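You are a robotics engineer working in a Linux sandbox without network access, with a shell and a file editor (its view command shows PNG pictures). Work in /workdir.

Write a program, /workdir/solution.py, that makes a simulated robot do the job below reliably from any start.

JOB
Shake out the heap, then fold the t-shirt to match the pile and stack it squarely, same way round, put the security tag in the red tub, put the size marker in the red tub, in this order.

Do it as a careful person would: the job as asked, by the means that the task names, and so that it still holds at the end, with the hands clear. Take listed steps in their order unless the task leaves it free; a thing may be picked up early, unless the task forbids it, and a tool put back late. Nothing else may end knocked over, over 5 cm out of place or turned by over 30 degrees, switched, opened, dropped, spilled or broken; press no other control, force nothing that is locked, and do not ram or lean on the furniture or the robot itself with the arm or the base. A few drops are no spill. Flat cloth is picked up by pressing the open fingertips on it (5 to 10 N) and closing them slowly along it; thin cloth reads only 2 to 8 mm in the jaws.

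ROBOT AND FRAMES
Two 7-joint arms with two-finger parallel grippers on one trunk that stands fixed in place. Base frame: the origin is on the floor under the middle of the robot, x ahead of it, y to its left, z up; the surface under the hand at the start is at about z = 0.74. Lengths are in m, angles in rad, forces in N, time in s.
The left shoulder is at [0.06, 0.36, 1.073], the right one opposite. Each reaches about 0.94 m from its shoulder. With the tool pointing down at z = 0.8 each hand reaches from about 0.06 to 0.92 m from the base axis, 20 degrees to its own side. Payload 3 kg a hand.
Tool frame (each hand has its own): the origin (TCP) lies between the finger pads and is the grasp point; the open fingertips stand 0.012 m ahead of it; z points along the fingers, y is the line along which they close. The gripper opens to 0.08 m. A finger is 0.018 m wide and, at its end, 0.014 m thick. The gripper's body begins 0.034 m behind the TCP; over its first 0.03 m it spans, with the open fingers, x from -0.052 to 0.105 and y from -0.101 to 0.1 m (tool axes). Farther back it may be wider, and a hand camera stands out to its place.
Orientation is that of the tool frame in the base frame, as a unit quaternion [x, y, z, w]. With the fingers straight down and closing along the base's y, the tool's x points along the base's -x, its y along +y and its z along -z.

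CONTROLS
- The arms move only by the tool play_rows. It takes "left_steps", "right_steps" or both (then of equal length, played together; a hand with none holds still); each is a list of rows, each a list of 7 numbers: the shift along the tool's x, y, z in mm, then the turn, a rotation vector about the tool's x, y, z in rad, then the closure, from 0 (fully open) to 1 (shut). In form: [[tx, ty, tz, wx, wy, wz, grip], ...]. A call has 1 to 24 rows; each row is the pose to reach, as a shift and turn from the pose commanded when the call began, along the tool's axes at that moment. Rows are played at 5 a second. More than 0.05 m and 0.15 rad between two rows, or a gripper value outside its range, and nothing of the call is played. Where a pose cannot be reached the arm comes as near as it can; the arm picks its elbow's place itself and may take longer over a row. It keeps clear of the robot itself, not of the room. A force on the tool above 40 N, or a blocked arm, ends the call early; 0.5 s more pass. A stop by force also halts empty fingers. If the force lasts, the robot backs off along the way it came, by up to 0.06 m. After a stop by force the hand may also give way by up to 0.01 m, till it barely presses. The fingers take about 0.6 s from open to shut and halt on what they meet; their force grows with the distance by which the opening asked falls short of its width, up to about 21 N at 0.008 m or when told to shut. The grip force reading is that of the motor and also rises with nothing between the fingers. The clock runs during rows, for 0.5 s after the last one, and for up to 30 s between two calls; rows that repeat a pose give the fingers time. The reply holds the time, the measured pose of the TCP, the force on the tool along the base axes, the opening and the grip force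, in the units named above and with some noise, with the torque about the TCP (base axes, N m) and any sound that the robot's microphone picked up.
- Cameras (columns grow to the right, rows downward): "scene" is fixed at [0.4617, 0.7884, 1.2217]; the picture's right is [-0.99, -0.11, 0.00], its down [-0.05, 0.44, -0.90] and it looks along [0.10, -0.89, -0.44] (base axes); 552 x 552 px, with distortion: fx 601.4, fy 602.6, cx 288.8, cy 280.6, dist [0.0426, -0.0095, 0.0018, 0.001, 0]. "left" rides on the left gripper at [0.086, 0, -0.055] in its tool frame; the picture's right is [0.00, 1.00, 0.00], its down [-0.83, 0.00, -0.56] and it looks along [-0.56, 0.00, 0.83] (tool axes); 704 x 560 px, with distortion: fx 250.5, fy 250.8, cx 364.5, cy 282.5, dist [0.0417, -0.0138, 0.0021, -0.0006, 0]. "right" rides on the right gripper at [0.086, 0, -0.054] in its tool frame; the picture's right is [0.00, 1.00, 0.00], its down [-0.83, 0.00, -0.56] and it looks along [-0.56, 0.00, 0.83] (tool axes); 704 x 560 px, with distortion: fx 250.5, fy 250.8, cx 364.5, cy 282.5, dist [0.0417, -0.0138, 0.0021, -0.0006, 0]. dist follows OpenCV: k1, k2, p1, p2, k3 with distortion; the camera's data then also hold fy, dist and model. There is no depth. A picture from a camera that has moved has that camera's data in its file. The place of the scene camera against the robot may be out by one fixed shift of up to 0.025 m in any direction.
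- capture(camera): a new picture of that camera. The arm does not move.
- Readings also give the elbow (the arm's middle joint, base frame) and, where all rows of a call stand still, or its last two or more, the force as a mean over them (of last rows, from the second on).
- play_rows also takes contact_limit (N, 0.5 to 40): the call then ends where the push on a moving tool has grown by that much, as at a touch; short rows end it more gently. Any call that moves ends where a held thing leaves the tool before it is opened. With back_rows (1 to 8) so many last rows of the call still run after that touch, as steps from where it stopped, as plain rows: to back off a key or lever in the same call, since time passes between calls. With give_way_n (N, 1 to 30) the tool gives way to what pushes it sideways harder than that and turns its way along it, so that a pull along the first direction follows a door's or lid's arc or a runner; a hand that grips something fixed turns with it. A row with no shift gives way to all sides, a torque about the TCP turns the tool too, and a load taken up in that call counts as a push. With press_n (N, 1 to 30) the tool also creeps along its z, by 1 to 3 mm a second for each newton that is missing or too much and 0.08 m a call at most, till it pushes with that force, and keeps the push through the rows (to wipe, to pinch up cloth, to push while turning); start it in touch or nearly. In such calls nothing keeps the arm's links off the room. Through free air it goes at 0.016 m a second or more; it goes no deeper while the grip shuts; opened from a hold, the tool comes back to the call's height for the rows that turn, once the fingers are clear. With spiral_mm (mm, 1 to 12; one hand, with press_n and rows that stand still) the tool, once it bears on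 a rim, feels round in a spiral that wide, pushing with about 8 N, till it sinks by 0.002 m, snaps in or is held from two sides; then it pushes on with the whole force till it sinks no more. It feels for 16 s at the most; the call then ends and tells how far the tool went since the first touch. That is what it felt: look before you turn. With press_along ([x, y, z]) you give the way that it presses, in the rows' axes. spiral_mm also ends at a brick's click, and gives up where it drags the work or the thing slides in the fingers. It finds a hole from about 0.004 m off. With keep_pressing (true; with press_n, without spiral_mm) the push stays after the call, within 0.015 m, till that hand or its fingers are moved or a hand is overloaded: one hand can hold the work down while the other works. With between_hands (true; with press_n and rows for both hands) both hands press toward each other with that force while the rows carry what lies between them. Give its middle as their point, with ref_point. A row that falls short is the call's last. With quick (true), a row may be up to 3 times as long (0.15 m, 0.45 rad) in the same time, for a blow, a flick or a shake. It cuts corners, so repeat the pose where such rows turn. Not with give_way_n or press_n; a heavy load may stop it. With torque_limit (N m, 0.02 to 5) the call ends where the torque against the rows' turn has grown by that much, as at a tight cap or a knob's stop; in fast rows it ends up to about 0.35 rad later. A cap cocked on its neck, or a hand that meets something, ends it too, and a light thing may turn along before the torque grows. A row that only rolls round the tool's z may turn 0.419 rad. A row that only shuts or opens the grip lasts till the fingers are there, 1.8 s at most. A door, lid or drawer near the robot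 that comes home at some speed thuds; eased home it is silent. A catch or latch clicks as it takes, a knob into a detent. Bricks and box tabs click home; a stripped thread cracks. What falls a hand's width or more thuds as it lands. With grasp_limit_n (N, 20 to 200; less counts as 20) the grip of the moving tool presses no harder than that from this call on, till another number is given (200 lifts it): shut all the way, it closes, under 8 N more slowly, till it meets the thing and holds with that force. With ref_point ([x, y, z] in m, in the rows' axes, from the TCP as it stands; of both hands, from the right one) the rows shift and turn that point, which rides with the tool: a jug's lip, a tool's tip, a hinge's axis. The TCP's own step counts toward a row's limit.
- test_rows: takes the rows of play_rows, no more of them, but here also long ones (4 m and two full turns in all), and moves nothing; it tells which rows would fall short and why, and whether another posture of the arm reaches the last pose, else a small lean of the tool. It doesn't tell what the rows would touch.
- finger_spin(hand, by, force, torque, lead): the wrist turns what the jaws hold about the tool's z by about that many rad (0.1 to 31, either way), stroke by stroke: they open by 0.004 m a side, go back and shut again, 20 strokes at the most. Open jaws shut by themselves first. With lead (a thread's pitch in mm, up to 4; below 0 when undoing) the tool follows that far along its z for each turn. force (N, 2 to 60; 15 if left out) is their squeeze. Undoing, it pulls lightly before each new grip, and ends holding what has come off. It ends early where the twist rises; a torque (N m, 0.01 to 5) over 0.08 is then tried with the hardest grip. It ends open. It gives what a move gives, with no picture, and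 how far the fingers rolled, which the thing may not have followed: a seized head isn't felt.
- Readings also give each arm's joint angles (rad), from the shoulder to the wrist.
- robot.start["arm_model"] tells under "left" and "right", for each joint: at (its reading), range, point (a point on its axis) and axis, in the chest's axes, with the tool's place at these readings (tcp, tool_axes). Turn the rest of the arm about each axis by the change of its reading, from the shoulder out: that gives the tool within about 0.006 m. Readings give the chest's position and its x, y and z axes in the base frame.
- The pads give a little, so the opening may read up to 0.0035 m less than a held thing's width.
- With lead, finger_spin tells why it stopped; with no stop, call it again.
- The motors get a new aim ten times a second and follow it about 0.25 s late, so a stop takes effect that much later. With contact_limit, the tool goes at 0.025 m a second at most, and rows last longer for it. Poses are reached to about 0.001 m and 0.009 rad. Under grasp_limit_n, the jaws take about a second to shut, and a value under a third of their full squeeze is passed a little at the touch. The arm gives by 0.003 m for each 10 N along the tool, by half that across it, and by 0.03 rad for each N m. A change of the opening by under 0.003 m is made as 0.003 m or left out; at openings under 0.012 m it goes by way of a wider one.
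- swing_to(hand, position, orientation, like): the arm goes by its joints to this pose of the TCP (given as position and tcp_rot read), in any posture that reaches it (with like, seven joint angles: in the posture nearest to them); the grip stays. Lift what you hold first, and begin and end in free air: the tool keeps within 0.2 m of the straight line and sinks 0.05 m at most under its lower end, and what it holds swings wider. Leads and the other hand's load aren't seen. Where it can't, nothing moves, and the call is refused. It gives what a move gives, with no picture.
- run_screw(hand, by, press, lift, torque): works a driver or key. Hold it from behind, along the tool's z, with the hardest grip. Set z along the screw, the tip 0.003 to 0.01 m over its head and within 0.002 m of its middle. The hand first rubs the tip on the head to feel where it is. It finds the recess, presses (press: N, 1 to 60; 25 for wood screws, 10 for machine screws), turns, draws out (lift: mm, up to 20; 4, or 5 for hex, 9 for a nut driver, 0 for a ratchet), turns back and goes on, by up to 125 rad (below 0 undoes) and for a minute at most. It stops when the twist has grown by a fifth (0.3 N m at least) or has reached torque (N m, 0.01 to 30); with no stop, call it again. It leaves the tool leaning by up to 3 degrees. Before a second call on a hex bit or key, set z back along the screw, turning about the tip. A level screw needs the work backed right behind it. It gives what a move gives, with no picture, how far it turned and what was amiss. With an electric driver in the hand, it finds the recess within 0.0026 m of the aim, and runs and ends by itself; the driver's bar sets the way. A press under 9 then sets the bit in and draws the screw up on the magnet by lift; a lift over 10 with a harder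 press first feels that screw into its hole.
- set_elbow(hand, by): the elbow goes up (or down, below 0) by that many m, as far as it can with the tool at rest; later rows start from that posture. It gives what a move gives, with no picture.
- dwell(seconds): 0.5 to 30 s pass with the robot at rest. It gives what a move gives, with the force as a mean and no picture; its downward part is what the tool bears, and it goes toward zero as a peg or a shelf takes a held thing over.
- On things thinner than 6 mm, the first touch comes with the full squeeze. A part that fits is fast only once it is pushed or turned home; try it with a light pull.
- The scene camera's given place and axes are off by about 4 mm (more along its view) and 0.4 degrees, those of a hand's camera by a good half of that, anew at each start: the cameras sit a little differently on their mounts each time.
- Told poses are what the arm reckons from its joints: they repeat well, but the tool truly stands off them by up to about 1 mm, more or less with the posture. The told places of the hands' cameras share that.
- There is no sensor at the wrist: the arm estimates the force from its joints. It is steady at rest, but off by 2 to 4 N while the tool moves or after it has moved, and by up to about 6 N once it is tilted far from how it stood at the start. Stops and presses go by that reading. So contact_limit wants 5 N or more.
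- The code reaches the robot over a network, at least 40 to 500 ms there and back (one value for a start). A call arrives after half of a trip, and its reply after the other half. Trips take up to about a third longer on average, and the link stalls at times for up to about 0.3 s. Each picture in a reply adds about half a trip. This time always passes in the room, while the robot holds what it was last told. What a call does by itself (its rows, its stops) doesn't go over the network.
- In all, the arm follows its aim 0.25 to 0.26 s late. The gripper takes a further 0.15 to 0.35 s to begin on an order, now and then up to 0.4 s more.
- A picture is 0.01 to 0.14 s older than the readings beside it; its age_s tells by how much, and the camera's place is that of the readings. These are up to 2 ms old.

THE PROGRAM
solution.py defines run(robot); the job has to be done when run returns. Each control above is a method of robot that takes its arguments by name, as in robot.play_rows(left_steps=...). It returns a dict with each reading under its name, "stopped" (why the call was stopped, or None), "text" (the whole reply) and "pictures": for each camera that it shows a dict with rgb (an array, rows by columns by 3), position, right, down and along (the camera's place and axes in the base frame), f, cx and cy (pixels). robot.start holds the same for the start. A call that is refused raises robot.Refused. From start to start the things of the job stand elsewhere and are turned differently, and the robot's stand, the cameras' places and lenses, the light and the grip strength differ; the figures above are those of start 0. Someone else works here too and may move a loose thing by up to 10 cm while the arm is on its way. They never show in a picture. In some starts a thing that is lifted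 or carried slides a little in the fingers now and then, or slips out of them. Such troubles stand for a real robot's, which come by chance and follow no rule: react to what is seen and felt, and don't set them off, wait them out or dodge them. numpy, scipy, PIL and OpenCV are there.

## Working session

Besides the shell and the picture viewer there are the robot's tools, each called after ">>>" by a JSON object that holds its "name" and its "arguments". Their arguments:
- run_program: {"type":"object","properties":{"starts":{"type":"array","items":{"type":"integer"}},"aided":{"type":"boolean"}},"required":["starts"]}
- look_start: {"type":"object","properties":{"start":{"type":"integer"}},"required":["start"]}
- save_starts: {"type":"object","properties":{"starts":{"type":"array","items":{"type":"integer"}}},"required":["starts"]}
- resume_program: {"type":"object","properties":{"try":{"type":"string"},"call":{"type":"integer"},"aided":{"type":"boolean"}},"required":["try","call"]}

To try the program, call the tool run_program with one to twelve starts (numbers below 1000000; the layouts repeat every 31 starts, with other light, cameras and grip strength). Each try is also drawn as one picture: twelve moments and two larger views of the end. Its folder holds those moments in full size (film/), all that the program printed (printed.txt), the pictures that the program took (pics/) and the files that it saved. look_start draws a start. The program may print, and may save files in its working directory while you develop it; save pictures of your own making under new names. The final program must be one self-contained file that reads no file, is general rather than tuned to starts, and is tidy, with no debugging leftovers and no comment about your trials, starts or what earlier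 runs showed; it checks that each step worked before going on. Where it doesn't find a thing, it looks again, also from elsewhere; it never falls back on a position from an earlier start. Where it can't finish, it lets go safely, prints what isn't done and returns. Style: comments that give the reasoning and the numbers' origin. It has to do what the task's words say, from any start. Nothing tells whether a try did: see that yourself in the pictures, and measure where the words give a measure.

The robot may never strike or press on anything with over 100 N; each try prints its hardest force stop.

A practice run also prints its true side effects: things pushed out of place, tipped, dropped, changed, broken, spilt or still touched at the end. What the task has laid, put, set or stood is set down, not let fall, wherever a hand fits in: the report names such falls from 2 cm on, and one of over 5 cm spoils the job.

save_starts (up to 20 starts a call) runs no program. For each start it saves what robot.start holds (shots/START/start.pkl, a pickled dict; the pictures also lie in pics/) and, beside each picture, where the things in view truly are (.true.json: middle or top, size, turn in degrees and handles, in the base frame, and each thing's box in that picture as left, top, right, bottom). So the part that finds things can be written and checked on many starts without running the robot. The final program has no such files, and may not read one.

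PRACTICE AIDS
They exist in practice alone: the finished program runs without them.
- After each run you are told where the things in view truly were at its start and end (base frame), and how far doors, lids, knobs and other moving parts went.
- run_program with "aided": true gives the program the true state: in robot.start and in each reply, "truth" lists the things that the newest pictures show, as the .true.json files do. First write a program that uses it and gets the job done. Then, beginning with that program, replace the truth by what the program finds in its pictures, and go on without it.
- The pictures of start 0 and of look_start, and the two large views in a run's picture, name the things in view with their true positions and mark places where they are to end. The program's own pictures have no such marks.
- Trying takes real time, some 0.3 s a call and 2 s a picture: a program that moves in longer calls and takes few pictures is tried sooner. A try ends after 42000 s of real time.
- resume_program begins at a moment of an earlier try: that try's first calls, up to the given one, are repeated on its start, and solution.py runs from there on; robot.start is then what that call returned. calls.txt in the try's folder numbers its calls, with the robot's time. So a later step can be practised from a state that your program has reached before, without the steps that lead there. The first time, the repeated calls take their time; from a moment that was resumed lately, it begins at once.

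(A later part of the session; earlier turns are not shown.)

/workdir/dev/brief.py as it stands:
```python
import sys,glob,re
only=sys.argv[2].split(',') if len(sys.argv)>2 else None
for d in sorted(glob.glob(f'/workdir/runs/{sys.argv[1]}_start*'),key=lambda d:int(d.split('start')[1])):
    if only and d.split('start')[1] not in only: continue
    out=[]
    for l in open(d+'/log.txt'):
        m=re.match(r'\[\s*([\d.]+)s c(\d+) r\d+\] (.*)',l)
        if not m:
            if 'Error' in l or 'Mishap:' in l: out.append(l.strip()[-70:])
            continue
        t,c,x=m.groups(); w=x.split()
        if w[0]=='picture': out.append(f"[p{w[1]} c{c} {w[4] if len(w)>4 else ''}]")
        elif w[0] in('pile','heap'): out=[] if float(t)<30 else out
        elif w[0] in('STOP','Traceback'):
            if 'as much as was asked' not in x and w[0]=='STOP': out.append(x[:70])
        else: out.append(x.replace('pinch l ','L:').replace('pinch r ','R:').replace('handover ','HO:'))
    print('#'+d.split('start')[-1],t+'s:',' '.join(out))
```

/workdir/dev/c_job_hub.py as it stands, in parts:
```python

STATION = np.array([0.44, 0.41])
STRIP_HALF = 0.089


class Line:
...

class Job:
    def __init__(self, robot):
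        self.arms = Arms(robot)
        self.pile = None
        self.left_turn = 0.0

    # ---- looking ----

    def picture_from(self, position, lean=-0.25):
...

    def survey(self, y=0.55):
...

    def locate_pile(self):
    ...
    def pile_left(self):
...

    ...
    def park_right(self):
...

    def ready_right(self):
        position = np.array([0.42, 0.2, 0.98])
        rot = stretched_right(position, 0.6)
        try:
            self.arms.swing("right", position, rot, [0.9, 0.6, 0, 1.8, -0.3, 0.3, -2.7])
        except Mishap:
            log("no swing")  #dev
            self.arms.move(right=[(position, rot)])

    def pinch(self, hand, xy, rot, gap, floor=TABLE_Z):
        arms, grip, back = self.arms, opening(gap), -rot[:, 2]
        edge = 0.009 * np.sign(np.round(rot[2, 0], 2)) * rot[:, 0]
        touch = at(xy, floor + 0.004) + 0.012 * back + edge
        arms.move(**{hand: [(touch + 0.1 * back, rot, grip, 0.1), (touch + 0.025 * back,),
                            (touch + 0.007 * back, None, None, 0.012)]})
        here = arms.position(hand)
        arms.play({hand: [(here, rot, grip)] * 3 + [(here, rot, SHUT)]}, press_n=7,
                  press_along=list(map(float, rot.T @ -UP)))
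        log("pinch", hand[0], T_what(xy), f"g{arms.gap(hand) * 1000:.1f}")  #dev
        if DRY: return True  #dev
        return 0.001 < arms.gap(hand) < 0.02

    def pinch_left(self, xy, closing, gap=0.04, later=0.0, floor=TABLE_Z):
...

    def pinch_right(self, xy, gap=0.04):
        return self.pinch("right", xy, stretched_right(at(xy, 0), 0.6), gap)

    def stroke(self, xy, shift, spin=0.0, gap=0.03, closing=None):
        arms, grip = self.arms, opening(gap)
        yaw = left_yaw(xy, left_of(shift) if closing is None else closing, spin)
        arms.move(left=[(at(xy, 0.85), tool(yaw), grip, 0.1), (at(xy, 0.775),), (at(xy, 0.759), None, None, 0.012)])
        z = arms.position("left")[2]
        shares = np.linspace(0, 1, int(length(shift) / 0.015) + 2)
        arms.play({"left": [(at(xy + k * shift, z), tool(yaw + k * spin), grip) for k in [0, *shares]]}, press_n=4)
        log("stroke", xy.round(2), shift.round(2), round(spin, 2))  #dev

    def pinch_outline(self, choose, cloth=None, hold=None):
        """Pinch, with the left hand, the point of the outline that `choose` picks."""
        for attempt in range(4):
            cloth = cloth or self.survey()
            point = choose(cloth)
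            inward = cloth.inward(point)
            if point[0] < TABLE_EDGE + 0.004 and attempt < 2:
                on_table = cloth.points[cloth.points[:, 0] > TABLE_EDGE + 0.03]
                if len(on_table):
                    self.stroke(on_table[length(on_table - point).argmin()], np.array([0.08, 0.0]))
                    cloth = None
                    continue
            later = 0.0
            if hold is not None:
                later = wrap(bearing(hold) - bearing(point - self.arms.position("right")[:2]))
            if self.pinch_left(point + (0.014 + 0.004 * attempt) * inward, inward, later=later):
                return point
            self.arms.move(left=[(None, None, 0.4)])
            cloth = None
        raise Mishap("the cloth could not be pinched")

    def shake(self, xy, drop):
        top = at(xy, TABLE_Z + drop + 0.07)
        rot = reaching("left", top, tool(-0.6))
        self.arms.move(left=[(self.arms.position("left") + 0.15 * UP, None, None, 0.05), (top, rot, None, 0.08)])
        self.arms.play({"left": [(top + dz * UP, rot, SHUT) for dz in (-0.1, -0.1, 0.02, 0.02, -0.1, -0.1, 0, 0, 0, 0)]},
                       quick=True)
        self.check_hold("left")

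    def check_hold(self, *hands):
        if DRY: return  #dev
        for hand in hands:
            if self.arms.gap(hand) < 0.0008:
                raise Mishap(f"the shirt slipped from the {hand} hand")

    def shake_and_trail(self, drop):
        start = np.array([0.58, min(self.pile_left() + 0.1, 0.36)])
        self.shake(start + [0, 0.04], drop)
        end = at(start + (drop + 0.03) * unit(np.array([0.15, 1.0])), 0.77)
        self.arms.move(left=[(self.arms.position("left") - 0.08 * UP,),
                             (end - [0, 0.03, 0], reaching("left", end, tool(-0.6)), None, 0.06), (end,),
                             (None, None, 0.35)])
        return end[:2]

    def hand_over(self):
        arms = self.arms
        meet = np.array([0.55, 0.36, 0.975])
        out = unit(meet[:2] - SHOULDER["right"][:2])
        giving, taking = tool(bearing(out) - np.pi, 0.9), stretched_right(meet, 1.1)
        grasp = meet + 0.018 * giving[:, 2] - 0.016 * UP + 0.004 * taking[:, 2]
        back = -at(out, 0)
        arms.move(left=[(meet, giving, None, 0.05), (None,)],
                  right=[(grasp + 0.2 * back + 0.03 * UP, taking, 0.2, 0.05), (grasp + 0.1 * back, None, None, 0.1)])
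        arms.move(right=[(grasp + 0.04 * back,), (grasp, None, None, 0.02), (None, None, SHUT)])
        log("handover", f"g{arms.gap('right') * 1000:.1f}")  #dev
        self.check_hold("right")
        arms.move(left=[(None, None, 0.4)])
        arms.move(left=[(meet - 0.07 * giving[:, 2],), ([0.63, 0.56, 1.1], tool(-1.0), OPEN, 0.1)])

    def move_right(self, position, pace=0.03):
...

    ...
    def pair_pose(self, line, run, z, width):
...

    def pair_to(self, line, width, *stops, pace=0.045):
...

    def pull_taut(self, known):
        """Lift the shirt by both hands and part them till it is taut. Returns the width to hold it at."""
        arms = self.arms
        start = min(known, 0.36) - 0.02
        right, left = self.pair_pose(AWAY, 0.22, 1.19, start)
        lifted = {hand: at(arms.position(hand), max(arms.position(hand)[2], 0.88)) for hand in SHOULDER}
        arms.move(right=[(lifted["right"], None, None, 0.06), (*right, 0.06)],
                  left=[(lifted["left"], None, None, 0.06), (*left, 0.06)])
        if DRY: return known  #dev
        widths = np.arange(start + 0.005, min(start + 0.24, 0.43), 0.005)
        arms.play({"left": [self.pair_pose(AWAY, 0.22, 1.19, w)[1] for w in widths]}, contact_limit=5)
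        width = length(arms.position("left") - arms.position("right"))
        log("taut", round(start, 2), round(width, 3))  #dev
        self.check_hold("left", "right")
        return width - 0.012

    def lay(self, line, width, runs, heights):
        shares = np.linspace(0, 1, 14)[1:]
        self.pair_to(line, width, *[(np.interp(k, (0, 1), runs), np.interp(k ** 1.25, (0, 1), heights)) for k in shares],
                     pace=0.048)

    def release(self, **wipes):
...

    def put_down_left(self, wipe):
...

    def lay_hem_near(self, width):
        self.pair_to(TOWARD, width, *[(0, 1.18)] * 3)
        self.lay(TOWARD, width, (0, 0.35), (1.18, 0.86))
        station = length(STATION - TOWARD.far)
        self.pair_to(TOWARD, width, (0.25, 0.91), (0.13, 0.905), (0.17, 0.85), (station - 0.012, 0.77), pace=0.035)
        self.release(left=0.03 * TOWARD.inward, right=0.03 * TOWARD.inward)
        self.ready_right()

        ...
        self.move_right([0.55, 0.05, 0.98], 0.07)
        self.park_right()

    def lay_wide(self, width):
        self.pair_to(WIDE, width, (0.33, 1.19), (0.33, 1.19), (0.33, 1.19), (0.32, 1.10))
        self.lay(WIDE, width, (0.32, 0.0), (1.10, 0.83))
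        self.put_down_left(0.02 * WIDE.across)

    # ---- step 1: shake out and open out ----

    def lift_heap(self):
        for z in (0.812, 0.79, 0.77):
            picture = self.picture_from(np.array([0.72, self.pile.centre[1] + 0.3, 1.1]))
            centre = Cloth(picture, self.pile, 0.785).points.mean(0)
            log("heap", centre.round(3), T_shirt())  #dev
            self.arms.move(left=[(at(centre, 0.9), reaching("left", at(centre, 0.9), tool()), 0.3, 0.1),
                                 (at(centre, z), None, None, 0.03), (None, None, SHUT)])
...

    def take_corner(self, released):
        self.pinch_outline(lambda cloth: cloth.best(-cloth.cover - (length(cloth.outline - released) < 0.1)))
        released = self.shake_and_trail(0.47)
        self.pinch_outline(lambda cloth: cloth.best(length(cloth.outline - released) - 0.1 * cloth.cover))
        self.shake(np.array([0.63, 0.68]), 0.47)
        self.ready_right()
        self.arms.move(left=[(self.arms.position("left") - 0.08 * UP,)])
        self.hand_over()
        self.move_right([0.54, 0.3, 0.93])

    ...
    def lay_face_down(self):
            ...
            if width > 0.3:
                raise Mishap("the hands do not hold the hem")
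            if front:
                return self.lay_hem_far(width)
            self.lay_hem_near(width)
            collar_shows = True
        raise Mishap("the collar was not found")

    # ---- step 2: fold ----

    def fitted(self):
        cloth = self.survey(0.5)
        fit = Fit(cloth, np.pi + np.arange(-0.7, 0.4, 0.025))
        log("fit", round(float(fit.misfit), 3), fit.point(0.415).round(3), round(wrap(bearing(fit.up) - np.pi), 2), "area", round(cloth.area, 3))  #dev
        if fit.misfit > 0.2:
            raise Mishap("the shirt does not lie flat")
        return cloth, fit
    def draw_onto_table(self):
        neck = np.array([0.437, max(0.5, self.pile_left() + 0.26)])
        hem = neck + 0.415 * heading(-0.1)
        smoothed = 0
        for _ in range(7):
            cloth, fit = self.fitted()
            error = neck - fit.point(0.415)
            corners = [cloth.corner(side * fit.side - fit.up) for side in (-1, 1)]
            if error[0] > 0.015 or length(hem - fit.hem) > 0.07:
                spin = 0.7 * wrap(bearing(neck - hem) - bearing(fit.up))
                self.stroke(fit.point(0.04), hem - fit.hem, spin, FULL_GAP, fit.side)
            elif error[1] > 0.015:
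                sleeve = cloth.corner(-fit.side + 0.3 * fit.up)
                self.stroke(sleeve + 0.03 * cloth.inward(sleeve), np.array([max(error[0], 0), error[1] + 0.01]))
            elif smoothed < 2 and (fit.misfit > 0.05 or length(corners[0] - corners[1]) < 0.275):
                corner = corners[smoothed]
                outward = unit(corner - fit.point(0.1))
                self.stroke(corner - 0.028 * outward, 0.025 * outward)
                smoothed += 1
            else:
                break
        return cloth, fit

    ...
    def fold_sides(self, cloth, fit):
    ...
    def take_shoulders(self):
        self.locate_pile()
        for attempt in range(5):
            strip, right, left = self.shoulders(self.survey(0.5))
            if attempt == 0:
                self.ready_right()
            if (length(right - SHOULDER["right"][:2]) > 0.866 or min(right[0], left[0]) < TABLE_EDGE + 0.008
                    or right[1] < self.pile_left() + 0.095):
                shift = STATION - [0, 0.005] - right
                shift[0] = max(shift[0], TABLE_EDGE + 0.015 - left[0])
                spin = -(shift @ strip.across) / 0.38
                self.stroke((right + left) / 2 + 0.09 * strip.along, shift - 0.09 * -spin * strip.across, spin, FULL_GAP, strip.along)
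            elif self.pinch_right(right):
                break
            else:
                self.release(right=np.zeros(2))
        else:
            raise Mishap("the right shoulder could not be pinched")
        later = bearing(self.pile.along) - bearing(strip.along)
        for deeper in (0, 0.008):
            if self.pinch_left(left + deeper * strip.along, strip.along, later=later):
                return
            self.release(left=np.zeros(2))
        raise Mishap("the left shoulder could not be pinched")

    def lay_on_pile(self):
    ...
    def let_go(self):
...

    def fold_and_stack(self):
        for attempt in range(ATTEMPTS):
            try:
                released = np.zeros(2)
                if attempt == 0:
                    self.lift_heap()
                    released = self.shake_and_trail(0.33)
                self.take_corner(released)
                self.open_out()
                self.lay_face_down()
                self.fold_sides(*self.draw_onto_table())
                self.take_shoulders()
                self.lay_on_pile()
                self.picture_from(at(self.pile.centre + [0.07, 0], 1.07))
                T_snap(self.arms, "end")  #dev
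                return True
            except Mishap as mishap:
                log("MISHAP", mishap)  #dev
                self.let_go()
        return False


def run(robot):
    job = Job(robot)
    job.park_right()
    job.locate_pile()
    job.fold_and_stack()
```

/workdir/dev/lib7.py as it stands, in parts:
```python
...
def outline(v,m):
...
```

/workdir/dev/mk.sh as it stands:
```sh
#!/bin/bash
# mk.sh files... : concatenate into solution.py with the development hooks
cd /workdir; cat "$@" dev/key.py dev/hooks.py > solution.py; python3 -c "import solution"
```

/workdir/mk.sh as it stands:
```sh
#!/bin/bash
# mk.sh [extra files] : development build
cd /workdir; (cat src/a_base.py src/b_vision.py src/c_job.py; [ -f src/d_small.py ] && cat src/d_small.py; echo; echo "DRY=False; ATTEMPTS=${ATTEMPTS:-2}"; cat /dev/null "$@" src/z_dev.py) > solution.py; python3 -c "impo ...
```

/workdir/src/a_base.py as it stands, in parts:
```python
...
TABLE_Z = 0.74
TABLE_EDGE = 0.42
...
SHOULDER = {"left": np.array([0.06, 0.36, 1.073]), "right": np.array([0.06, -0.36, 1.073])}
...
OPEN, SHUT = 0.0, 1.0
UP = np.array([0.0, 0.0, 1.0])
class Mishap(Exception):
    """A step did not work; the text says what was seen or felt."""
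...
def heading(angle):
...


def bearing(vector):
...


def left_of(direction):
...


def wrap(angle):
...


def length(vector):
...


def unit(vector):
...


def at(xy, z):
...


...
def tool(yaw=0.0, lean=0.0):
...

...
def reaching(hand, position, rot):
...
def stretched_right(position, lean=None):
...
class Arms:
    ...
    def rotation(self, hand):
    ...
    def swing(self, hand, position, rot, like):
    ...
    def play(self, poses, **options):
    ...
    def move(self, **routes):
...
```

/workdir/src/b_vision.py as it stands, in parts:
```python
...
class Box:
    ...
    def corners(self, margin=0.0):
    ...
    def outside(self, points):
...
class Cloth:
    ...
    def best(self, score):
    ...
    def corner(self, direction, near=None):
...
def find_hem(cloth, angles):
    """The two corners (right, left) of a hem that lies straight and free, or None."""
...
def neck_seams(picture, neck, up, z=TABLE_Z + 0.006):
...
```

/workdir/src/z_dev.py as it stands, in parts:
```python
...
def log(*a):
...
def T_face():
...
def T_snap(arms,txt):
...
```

```bash
cd /workdir && python3 - <<'E'
s=open('src/c_job.py').read()
def between(a,b,new):
    global s
    i=s.index(a); j=s.index(b,i); s=s[:i]+new+s[j:]
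def rep(a,b):
    global s
    assert a in s,a
    s=s.replace(a,b)
between("STATION =","class Job:",'''STATION = np.array([0.445, 0.40])
STRIP_HALF = 0.089
HEM_HOLD = 0.296


class Line:
    def __init__(self, far, inward, drift=0.0):
        self.far = np.array(far)
        self.inward = unit(np.array(inward))
        self.across = left_of(-self.inward)
        self.drift = drift

    def point(self, run, width=0.0):
        return self.far + run * self.inward + (width + self.drift * run) * self.across


HEM_LINE = Line([0.70, 0.25], [-0.894, 0.447])
WIDE_LINE = Line([0.665, 0.24], [-0.92, 0.39], 0.08)


''')
between("    def ready_right","    def pinch(",'''    def ready_right(self):
        position = np.array([0.38, 0.1, 1.0])
        rot = stretched_right(position, 0.45)
        try:
            self.arms.swing("right", position, rot, [0.7, 0.1, 0.2, 2.3, -0.3, 0.2, -2.8])
        except Mishap:
            log("no swing")  #dev
            self.arms.move(right=[(position, rot)])

''')
between("    def pinch_right","    def stroke",'''    def right_can_pinch(self, xy):
        body = xy + np.array([[0.072, -0.08], [0.0, -0.045]])
        return (0.79 < length(xy - SHOULDER["right"][:2]) < 0.866 and length(xy - STATION) < 0.12
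                and xy[0] > TABLE_EDGE + 0.008 and self.pile.outside(body).min() > 0.012)

    def pinch_right(self, xy, gap=0.04):
        lean = np.interp(length(xy - SHOULDER["right"][:2]), (0.8, 0.86), (0.3, 0.6))
        return self.pinch("right", xy, stretched_right(at(xy, 0), lean), gap)

''')
rep('''            later = 0.0
            if hold is not None:
''','''            if length(point - self.arms.position("right")[:2]) < 0.2:
                raise Mishap("the place to pinch is too near the other hand")
            later = 0.0
            if hold is not None:
''')
between("    def shake(self","    def check_hold",'''    def shake(self, xy, drop):
        top = at(xy, TABLE_Z + drop + 0.04)
        rot = reaching("left", top + 0.02 * UP, tool(-0.6))
        here = self.arms.position("left")
        self.arms.move(left=[(at(here, max(here[2], 0.9)), None, None, 0.05), (top, rot, None, 0.08)])
        self.arms.play({"left": [(top + dz * UP, rot, SHUT) for dz in (-0.1, -0.1, 0.02, 0.02, -0.1, -0.1, 0, 0, 0, 0)]},
                       quick=True)
        self.check_hold("left")

''')
between("    def shake_and_trail","    def hand_over",'''    def shake_and_trail(self, drop):
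        start = np.array([0.56, min(self.pile_left() + 0.06, 0.3)])
        way = unit(np.array([0.1, 1.0]))
        self.shake(start, drop)
        end = at(start + (drop + 0.07) * way, 0.77)
        self.arms.move(left=[(at(start + 0.11 * way, TABLE_Z + drop - 0.02),),
                             (end - at(0.03 * way, 0), reaching("left", end, tool(-0.6)), None, 0.06), (end,),
                             (None, None, 0.35)])
        return end[:2]

''')
between("    def pull_taut","    def lay(",'''    def lift_pair(self, width):
        arms = self.arms
        right, left = self.pair_pose(HEM_LINE, 0.22, 1.19, width)
        lifted = {hand: at(arms.position(hand), max(arms.position(hand)[2], 0.88)) for hand in SHOULDER}
        arms.move(right=[(lifted["right"], None, None, 0.06), (*right, 0.06)],
                  left=[(lifted["left"], None, None, 0.06), (*left, 0.06)])
        self.check_hold("left", "right")

    def pull_taut(self):
        """Lift the shirt by both hands and part them till it is taut. Returns the width to hold it at."""
        arms = self.arms
        apart = lambda: length(arms.position("left") - arms.position("right"))
        start = np.clip(apart() - 0.04, 0.22, 0.35)
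        self.lift_pair(start)
        if DRY: return 0.41  #dev
        widths = np.arange(start + 0.006, 0.42, 0.006)
        arms.play({"left": [self.pair_pose(HEM_LINE, 0.22, 1.19, w)[1] for w in widths]}, contact_limit=5)
        log("taut", round(start, 2), round(apart(), 3), "stop" * bool(arms.state["stopped"]))  #dev
        self.check_hold("left", "right")
        return max(0.22, apart() - (0.03 if arms.state["stopped"] else 0.005))

''')
between("    def lay_hem_near","    # ---- step 1",'''    def drop_right(self):
        arms = self.arms
        arms.move(right=[(None, None, 0.4)])
        here = arms.position("right")
        back = here - 0.05 * arms.rotation("right")[:, 2]
        clear = at(here[:2] - 0.13 * unit((here - SHOULDER["right"])[:2]), 0.95)
        arms.move(right=[(back, None, None, 0.03), (clear, stretched_right(clear, 0.25), None, 0.07)])
        self.ready_right()

    def lay_by_hem(self):
        line, width = HEM_LINE, HEM_HOLD
        self.lift_pair(width)
        self.pair_to(line, width, (0.45, 1.18), (0.45, 1.18), (0.45, 1.18), (0.43, 1.08))
        self.lay(line, width, (0.43, 0.012), (1.08, 0.802))
        self.check_hold("left", "right")
        lowest = 0.78 if self.pile_left() < 0.22 else 0.802
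        right, _ = self.pair_pose(line, 0.012, lowest, width)
        _, left = self.pair_pose(line, -0.01, 0.768, width)
        self.arms.move(right=[(*right, 0.02)], left=[(*left, 0.02)])
        self.release(left=-0.025 * line.inward, right=0.025 * heading(-0.9))
        self.move_right([0.55, 0.05, 0.98], 0.07)
        self.park_right()

    def lay_wide(self):
        line, width = WIDE_LINE, self.pull_taut()
        self.pair_to(line, width, (0.34, 1.19), (0.34, 1.19), (0.34, 1.19), (0.33, 1.10))
        self.lay(line, width, (0.33, 0.0), (1.10, 0.83))
        self.put_down_left(0.02 * line.across)
        return width

''')
between("    def take_corner","    # ---- step 2",'''    def pinch_far_corner(self, released):
        self.pinch_outline(lambda cloth: cloth.best(-cloth.cover - (length(cloth.outline - released) < 0.1)))
        released = self.shake_and_trail(0.5)
        self.pinch_outline(lambda cloth: cloth.best(length(cloth.outline - released) - 0.1 * cloth.cover))

    def pinch_diagonal(self):
        self.shake(np.array([0.62, 0.7]), 0.5)
        self.ready_right()
        self.hand_over()
        self.move_right([0.54, 0.28, 0.93])
        held = self.arms.position("right")[:2]
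        self.pinch_outline(lambda cloth: cloth.best(length(cloth.outline - held) - 0.1 * cloth.cover
                                                    - (cloth.outline[:, 1] < 0.45)), None, HEM_LINE.across)

    def open_out(self):
        line = WIDE_LINE
        for attempt in range(3):
            width = self.lay_wide()
            cloth = self.survey()
            across, depth = (cloth.points - line.far) @ line.across, (cloth.points - line.far) @ line.inward
            right, left = (depth[abs(across - a) < 0.03].max(initial=0) for a in (0.08, width - 0.08))
            misfit, _ = find_hem(cloth, HEM_ANGLES)
            log("wide area", round(cloth.area, 3), "depths", round(right, 2), round(left, 2), "hem", round(misfit * 1e4, 1))  #dev
            if misfit > 5.5e-4 and left > right + 0.025:
                self.pinch_outline(lambda cloth: cloth.corner(line.inward + 0.5 * line.across), cloth, HEM_LINE.across)
                continue
            self.drop_right()
            if misfit <= 5.5e-4:
                return
            if attempt == 2:
                break
            self.pinch_outline(lambda cloth: cloth.corner(line.inward - 0.5 * line.across))
            self.arms.move(left=[(at(self.arms.position("left"), 0.85),)])
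            self.hand_over()
            self.move_right([0.56, 0.28, 0.9])
            beyond = line.point(-0.03, width + 0.1)
            self.pinch_outline(lambda cloth: cloth.best(-length(cloth.outline - beyond) - 0.05 * cloth.cover),
                               None, HEM_LINE.across)
        raise Mishap("the shirt did not open out")

    def take_hem(self):
        for _ in range(6):
            cloth = self.survey()
            misfit, (right, left) = find_hem(cloth, HEM_ANGLES)
            log("hem", round(misfit * 1e4, 1), right.round(3), left.round(3))  #dev
            if misfit > 15e-4:
                raise Mishap("the hem does not lie free")
            across = unit(left - right)
            up = -left_of(across)
            spot = right + 0.013 * up + 0.012 * across
            shift = STATION - spot
            if self.right_can_pinch(spot):
                if self.pinch_right(spot, 0.036):
                    break
                self.release(right=np.zeros(2))
                self.ready_right()
            elif shift @ across > 0.015 and spot[0] > TABLE_EDGE + 0.008:
                self.stroke(left + 0.025 * (up - across), (shift @ across + 0.005) * across)
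            elif shift @ up > 0:
                self.stroke(right + 0.07 * up + 0.03 * across, shift + 0.01 * up)
            else:
                self.stroke(right + 0.025 * (up + across), shift)
        else:
            raise Mishap("the right hem corner could not be pinched")
        later = wrap(bearing(HEM_LINE.across) - bearing(across))
        for inset in (0.013, 0.02):
            if self.pinch_left(left + inset * up - 0.012 * across, up, 0.036, later):
                return
            self.release(left=np.zeros(2))
        raise Mishap("the left hem corner could not be pinched")

    def front_is_up(self, fit):
        neck = fit.point(0.395)
        front, back = neck_seams(self.picture_from(at(neck + [0.04, 0], 0.92)), neck, fit.up)
        log("seams", round(front, 3), round(back, 3), T_face())  #dev
        return front > 0.04

''')
rep("STRIP_HALF = 0.089\n","STRIP_HALF = 0.089\nHEM_ANGLES = np.arange(-1.0, 0.25, 0.04)\n")
rep("length(corners[0] - corners[1]) < 0.275","length(corners[0] - corners[1]) < 0.29")
rep('''            if (length(right - SHOULDER["right"][:2]) > 0.866 or min(right[0], left[0]) < TABLE_EDGE + 0.008
                    or right[1] < self.pile_left() + 0.095):
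                shift = STATION - [0, 0.005] - right
''','''            if not self.right_can_pinch(right) or left[0] < TABLE_EDGE + 0.008:
                shift = STATION - right
''')
rep("self.shake_and_trail(0.47)\n        arms.swing","self.shake_and_trail(0.5)\n        arms.swing")
between("    def fold_and_stack","def run(robot)",'''    def lay_face_down(self, released):
        self.pinch_far_corner(released)
        for _ in range(3):
            self.pinch_diagonal()
            self.open_out()
            self.take_hem()
            self.lay_by_hem()
            cloth, fit = self.draw_onto_table()
            if not self.front_is_up(fit):
                return cloth, fit
            self.pinch_outline(lambda cloth: cloth.corner(-fit.up - fit.side), cloth)
        raise Mishap("the shirt does not come to lie on its front")

    def fold_and_stack(self):
        for attempt in range(ATTEMPTS):
            try:
                released = np.zeros(2)
                if attempt == 0:
                    self.lift_heap()
                    released = self.shake_and_trail(0.36)
                self.fold_sides(*self.lay_face_down(released))
                self.take_shoulders()
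                self.lay_on_pile()
                self.picture_from(at(self.pile.centre + [0.07, 0], 1.07))
                T_snap(self.arms, "end")  #dev
                return True
            except Mishap as mishap:
                log("MISHAP", mishap)  #dev
                if attempt + 1 == ATTEMPTS: return False  #dev
                self.let_go()
        return False


''')
open('src/c_job.py','w').write(s)
E
cat > src/dry.py <<'E'

DRY=True; ATTEMPTS=1
def run(robot):
    job=Job(robot); a=job.arms
    def step(name,f,*x):
        try: f(*x); log('ok',name)
        except Mishap as m: log('FAIL',name,m)
    job.park_right(); job.locate_pile()
    job.lift_heap(); job.shake(np.array([0.6,0.5]),0.3); a.move(left=[([0.72,0.72,0.95],tool(-0.6)),([0.80,0.74,0.8],tool(-0.3,0.6)),(None,None,0.2),([0.66,0.55,0.95],tool(0))])
    job.pinch_left(np.array([0.55,0.5]),np.array([0,1.])); step('trail',job.shake_and_trail,0.5)
    job.pinch_left(np.array([0.55,0.4]),np.array([0,1.])); step('shake',job.shake,np.array([0.62,0.7]),0.5); job.ready_right(); step('ho',job.hand_over); job.move_right([0.54,0.28,0.93])
    job.survey(); job.pinch_left(np.array([0.55,0.6]),np.array([0,1.]),later=-0.3); step('wide',job.lay_wide); step('drop',job.drop_right)
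    job.survey(); step('pC',job.pinch_left,np.array([0.53,job.pile_left()+0.03 if job.pile_left()>0.25 else 0.27]),np.array([1,0.3])); a.move(left=[(at(a.position('left'),0.85),)]); step('ho',job.hand_over); step('drop',job.drop_right)
    for xy in ([0.43,0.39],[0.49,0.385],[0.5,0.31],[0.45,0.33]):
        xy=np.array(xy); log(xy,job.right_can_pinch(xy))
        if job.right_can_pinch(xy): job.survey(); step('pr',job.pinch_right,xy); job.release(right=np.zeros(2)); job.ready_right()
    step('pr',job.pinch_right,STATION); job.pinch_left(np.array([0.55,0.66]),np.array([1,-0.4])); step('far',job.lay_by_hem)
    step('pH',job.pinch_left,np.array([0.84,0.53]),np.array([-1,-0.6])); step('letgo',job.let_go)
E
./mk.sh src/dry.py; grep -n "AWAY\|TOWARD\|WIDE\b" src/c_job.py
```

```text
(no output)
```

>>> {"name": "run_program", "arguments": {"starts": [13,27], "aided": true}}

```text
start 13: the program ran to its end; ended at 194 s after 97 calls; force stops 0; side effects: none; picture: runs/023_start13/film.png
truly, at the start (base frame, m): blue t-shirt middle [0.669, 0.293, 0.77], its own corners (two of the hem, then the upper outer ends) [[0.598, 0.285, 0.742], [0.653, 0.291, 0.741], [0.705, 0.191, 0.741], [0.609, 0.368, 0.741]], the middle of its top edge [0.755, 0.266, 0.744], 20% lying open; security tag middle [0.596, -0.206, 0.749], turned -172.0 degrees; red tub top [0.626, -0.321, 0.743], turned 93.0 degrees; size marker middle [0.482, -0.253, 0.75], turned -22.0 degrees; folded blue t-shirt middle [0.583, -0.065, 0.771], turned -84.0 degrees; folded blue t-shirt middle [0.594, -0.057, 0.75], turned -87.0 degrees; rim block pack middle [0.545, -0.599, 0.802], turned -85.0 degrees; red tub middle [0.626, -0.321, 0.762], turned 93.0 degrees; lint sheet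 pack middle [0.615, -0.599, 0.807], turned -86.0 degrees; lint sheet pack middle [0.545, -0.682, 0.807], turned -85.0 degrees; rim block pack middle [0.615, -0.682, 0.802], turned -94.0 degrees; display hook middle [0.735, -0.54, 0.807], turned -90.0 degrees
truly, at the end (base frame, m): blue t-shirt middle [0.761, 0.712, 0.763], its own corners (two of the hem, then the upper outer ends) [[0.713, 0.705, 0.747], [0.769, 0.741, 0.745], [0.722, 0.573, 0.745], [0.614, 0.685, 0.747]], the middle of its top edge [0.724, 0.664, 0.743], 26% lying open; security tag middle [0.596, -0.206, 0.749], turned -172.0 degrees; red tub top [0.626, -0.321, 0.743], turned 93.0 degrees; size marker middle [0.482, -0.253, 0.75], turned -22.0 degrees; red tub middle [0.626, -0.321, 0.762], turned 93.0 degrees; folded blue t-shirt middle [0.583, -0.065, 0.771], turned -84.0 degrees; folded blue t-shirt middle [0.594, -0.057, 0.75], turned -87.0 degrees; rim block pack middle [0.545, -0.599, 0.802], turned -85.0 degrees; lint sheet pack middle [0.615, -0.599, 0.807], turned -86.0 degrees

start 27: the program ran to its end; ended at 163 s after 76 calls; force stops 0; side effects: none; picture: runs/023_start27/film.png
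truly, at the start (base frame, m): blue t-shirt middle [0.651, 0.468, 0.77], its own corners (two of the hem, then the upper outer ends) [[0.722, 0.476, 0.742], [0.666, 0.469, 0.741], [0.615, 0.569, 0.741], [0.711, 0.392, 0.741]], the middle of its top edge [0.564, 0.494, 0.744], 20% lying open; security tag middle [0.518, -0.095, 0.749], turned -92.0 degrees; red tub top [0.647, 0.01, 0.743], turned -88.0 degrees; size marker middle [0.548, -0.036, 0.75], turned -142.0 degrees; lint sheet pack middle [0.615, -0.399, 0.807], turned -86.0 degrees; rim block pack middle [0.545, -0.399, 0.802], turned -85.0 degrees; display hook middle [0.735, -0.34, 0.807], turned -90.0 degrees; folded blue t-shirt middle [0.575, 0.213, 0.771], turned -82.0 degrees; folded blue t-shirt middle [0.586, 0.224, 0.75], turned -84.0 degrees; display hook middle [0.735, -0.4, 0.807], turned -90.0 degrees; lint sheet pack middle [0.545, -0.482, 0.807], turned -85.0 degrees; rim block pack middle [0.615, -0.482, 0.802], turned -94.0 degrees; display hook middle [0.735, -0.46, 0.807], turned -90.0 degrees; red tub middle [0.647, 0.01, 0.762], turned -88.0 degrees
truly, at the end (base frame, m): blue t-shirt middle [0.752, 0.682, 0.762], its own corners (two of the hem, then the upper outer ends) [[0.841, 0.721, 0.741], [0.794, 0.704, 0.748], [0.605, 0.715, 0.741], [0.77, 0.619, 0.741]], the middle of its top edge [0.64, 0.608, 0.747], 28% lying open; security tag middle [0.518, -0.095, 0.749], turned -92.0 degrees; red tub top [0.647, 0.01, 0.743], turned -88.0 degrees; size marker middle [0.548, -0.036, 0.75], turned -142.0 degrees; rim block pack middle [0.545, -0.399, 0.802], turned -85.0 degrees; lint sheet pack middle [0.615, -0.399, 0.807], turned -86.0 degrees; lint sheet pack middle [0.545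, -0.482, 0.807], turned -85.0 degrees; rim block pack middle [0.615, -0.482, 0.802], turned -94.0 degrees; display hook middle [0.735, -0.34, 0.807], turned -90.0 degrees; display hook middle [0.735, -0.4, 0.807], turned -90.0 degrees; display hook middle [0.735, -0.46, 0.807], turned -90.0 degrees
```

```bash
cd /workdir && python3 dev/brief.py 023 | sed 's/L:[^ ]* g0.0//g; s/R:[^ ]* g0.0//g; s/\[p[0-9]* c[0-9]* [0-9.]*\]//g'; grep -h -B1 -i "reach\|short\|block" runs/023_start*/moves.txt | cut -c1-330 | head; grep -h "press_n.*| r " runs/023_start*/moves.txt | cut -c1-200; grep -h "'hand': 'right'" runs/023_start13/moves.txt | cut -c1-200 | head -3
```

```text
#13 194.0s:  ok trail  ok shake HO:g0.0 ok ho   ok wide ok drop   ok pC HO:g0.0 ok ho ok drop [0.43 0.39] True   ok pr [0.49  0.385] True   ok pr [0.5  0.31] True   ok pr [0.45 0.33] True   ok pr  ok pr  ok far  ok pH ok letgo
#27 162.6s:  ok trail  ok shake HO:g0.0 ok ho   ok wide ok drop   ok pC HO:g0.0 ok ho ok drop [0.43 0.39] True   ok pr [0.49  0.385] False [0.5  0.31] False [0.45 0.33] False  ok pr  ok far  ok pH ok letgo
55 118.4 {'press_n': 7} | r n4 [0.4288, 0.3897, 0.7567] gap 0.0 F [0.3, 1.1, 0.6] q [1.005, 1.236, 0.152, 1.093, -0.29, 0.346, -2.986]
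62 128.3 {'press_n': 7} | r n4 [0.4902, 0.3828, 0.7571] gap 0.0 F [-0.3, 1.2, 1.3] q [0.955, 1.33, 0.133, 0.969, -0.281, 0.248, -2.993]
69 138.0 {'press_n': 7} | r n4 [0.5012, 0.3122, 0.7547] gap 0.0 F [-1.0, 0.2, 2.0] q [0.887, 1.15, 0.143, 1.183, -0.23, 0.511, -3.016]
76 147.5 {'press_n': 7} | r n4 [0.4522, 0.3334, 0.7561] gap 0.0 F [1.4, 0.1, 0.4] q [0.925, 1.126, 0.175, 1.225, -0.279, 0.513, -3.004]
81 156.6 {'press_n': 7} | r n4 [0.446, 0.3967, 0.7555] gap 0.0 F [1.3, -0.7, 2.3] q [1.002, 1.293, 0.138, 1.019, -0.305, 0.281, -2.969]
55 116.1 {'press_n': 7} | r n4 [0.4289, 0.3875, 0.7548] gap 0.0 F [-2.7, -1.5, 4.7] q [0.995, 1.236, 0.162, 1.1, -0.319, 0.344, -2.971]
60 125.3 {'press_n': 7} | r n4 [0.4413, 0.3969, 0.755] gap 0.0 F [-0.3, -1.6, 3.1] q [0.993, 1.288, 0.154, 1.035, -0.326, 0.272, -2.964]
1 1.3 {'hand': 'right'} | r n0 [0.4497, -0.2797, 1.0496] gap 0.0799 F [-1.1, -0.4, 1.7] q [0.239, -0.435, -0.035, 2.574, -0.019, 1.002, 0.22]
21 52.2 {'hand': 'right'} | r n0 [0.3799, 0.1001, 1.0004] gap 0.0799 F [-1.9, 0.5, 1.4] q [0.833, -0.005, 0.131, 2.449, 0.005, 0.244, -3.147]
39 87.6 {'hand': 'right'} | r n0 [0.3801, 0.0994, 1.0004] gap 0.0479 F [-0.5, 0.5, -0.8] q [0.644, -0.005, 0.318, 2.45, -0.003, 0.246, -3.136]
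```

```bash
cd /workdir && ATTEMPTS=1 ./mk.sh
```

```text
(no output)
```

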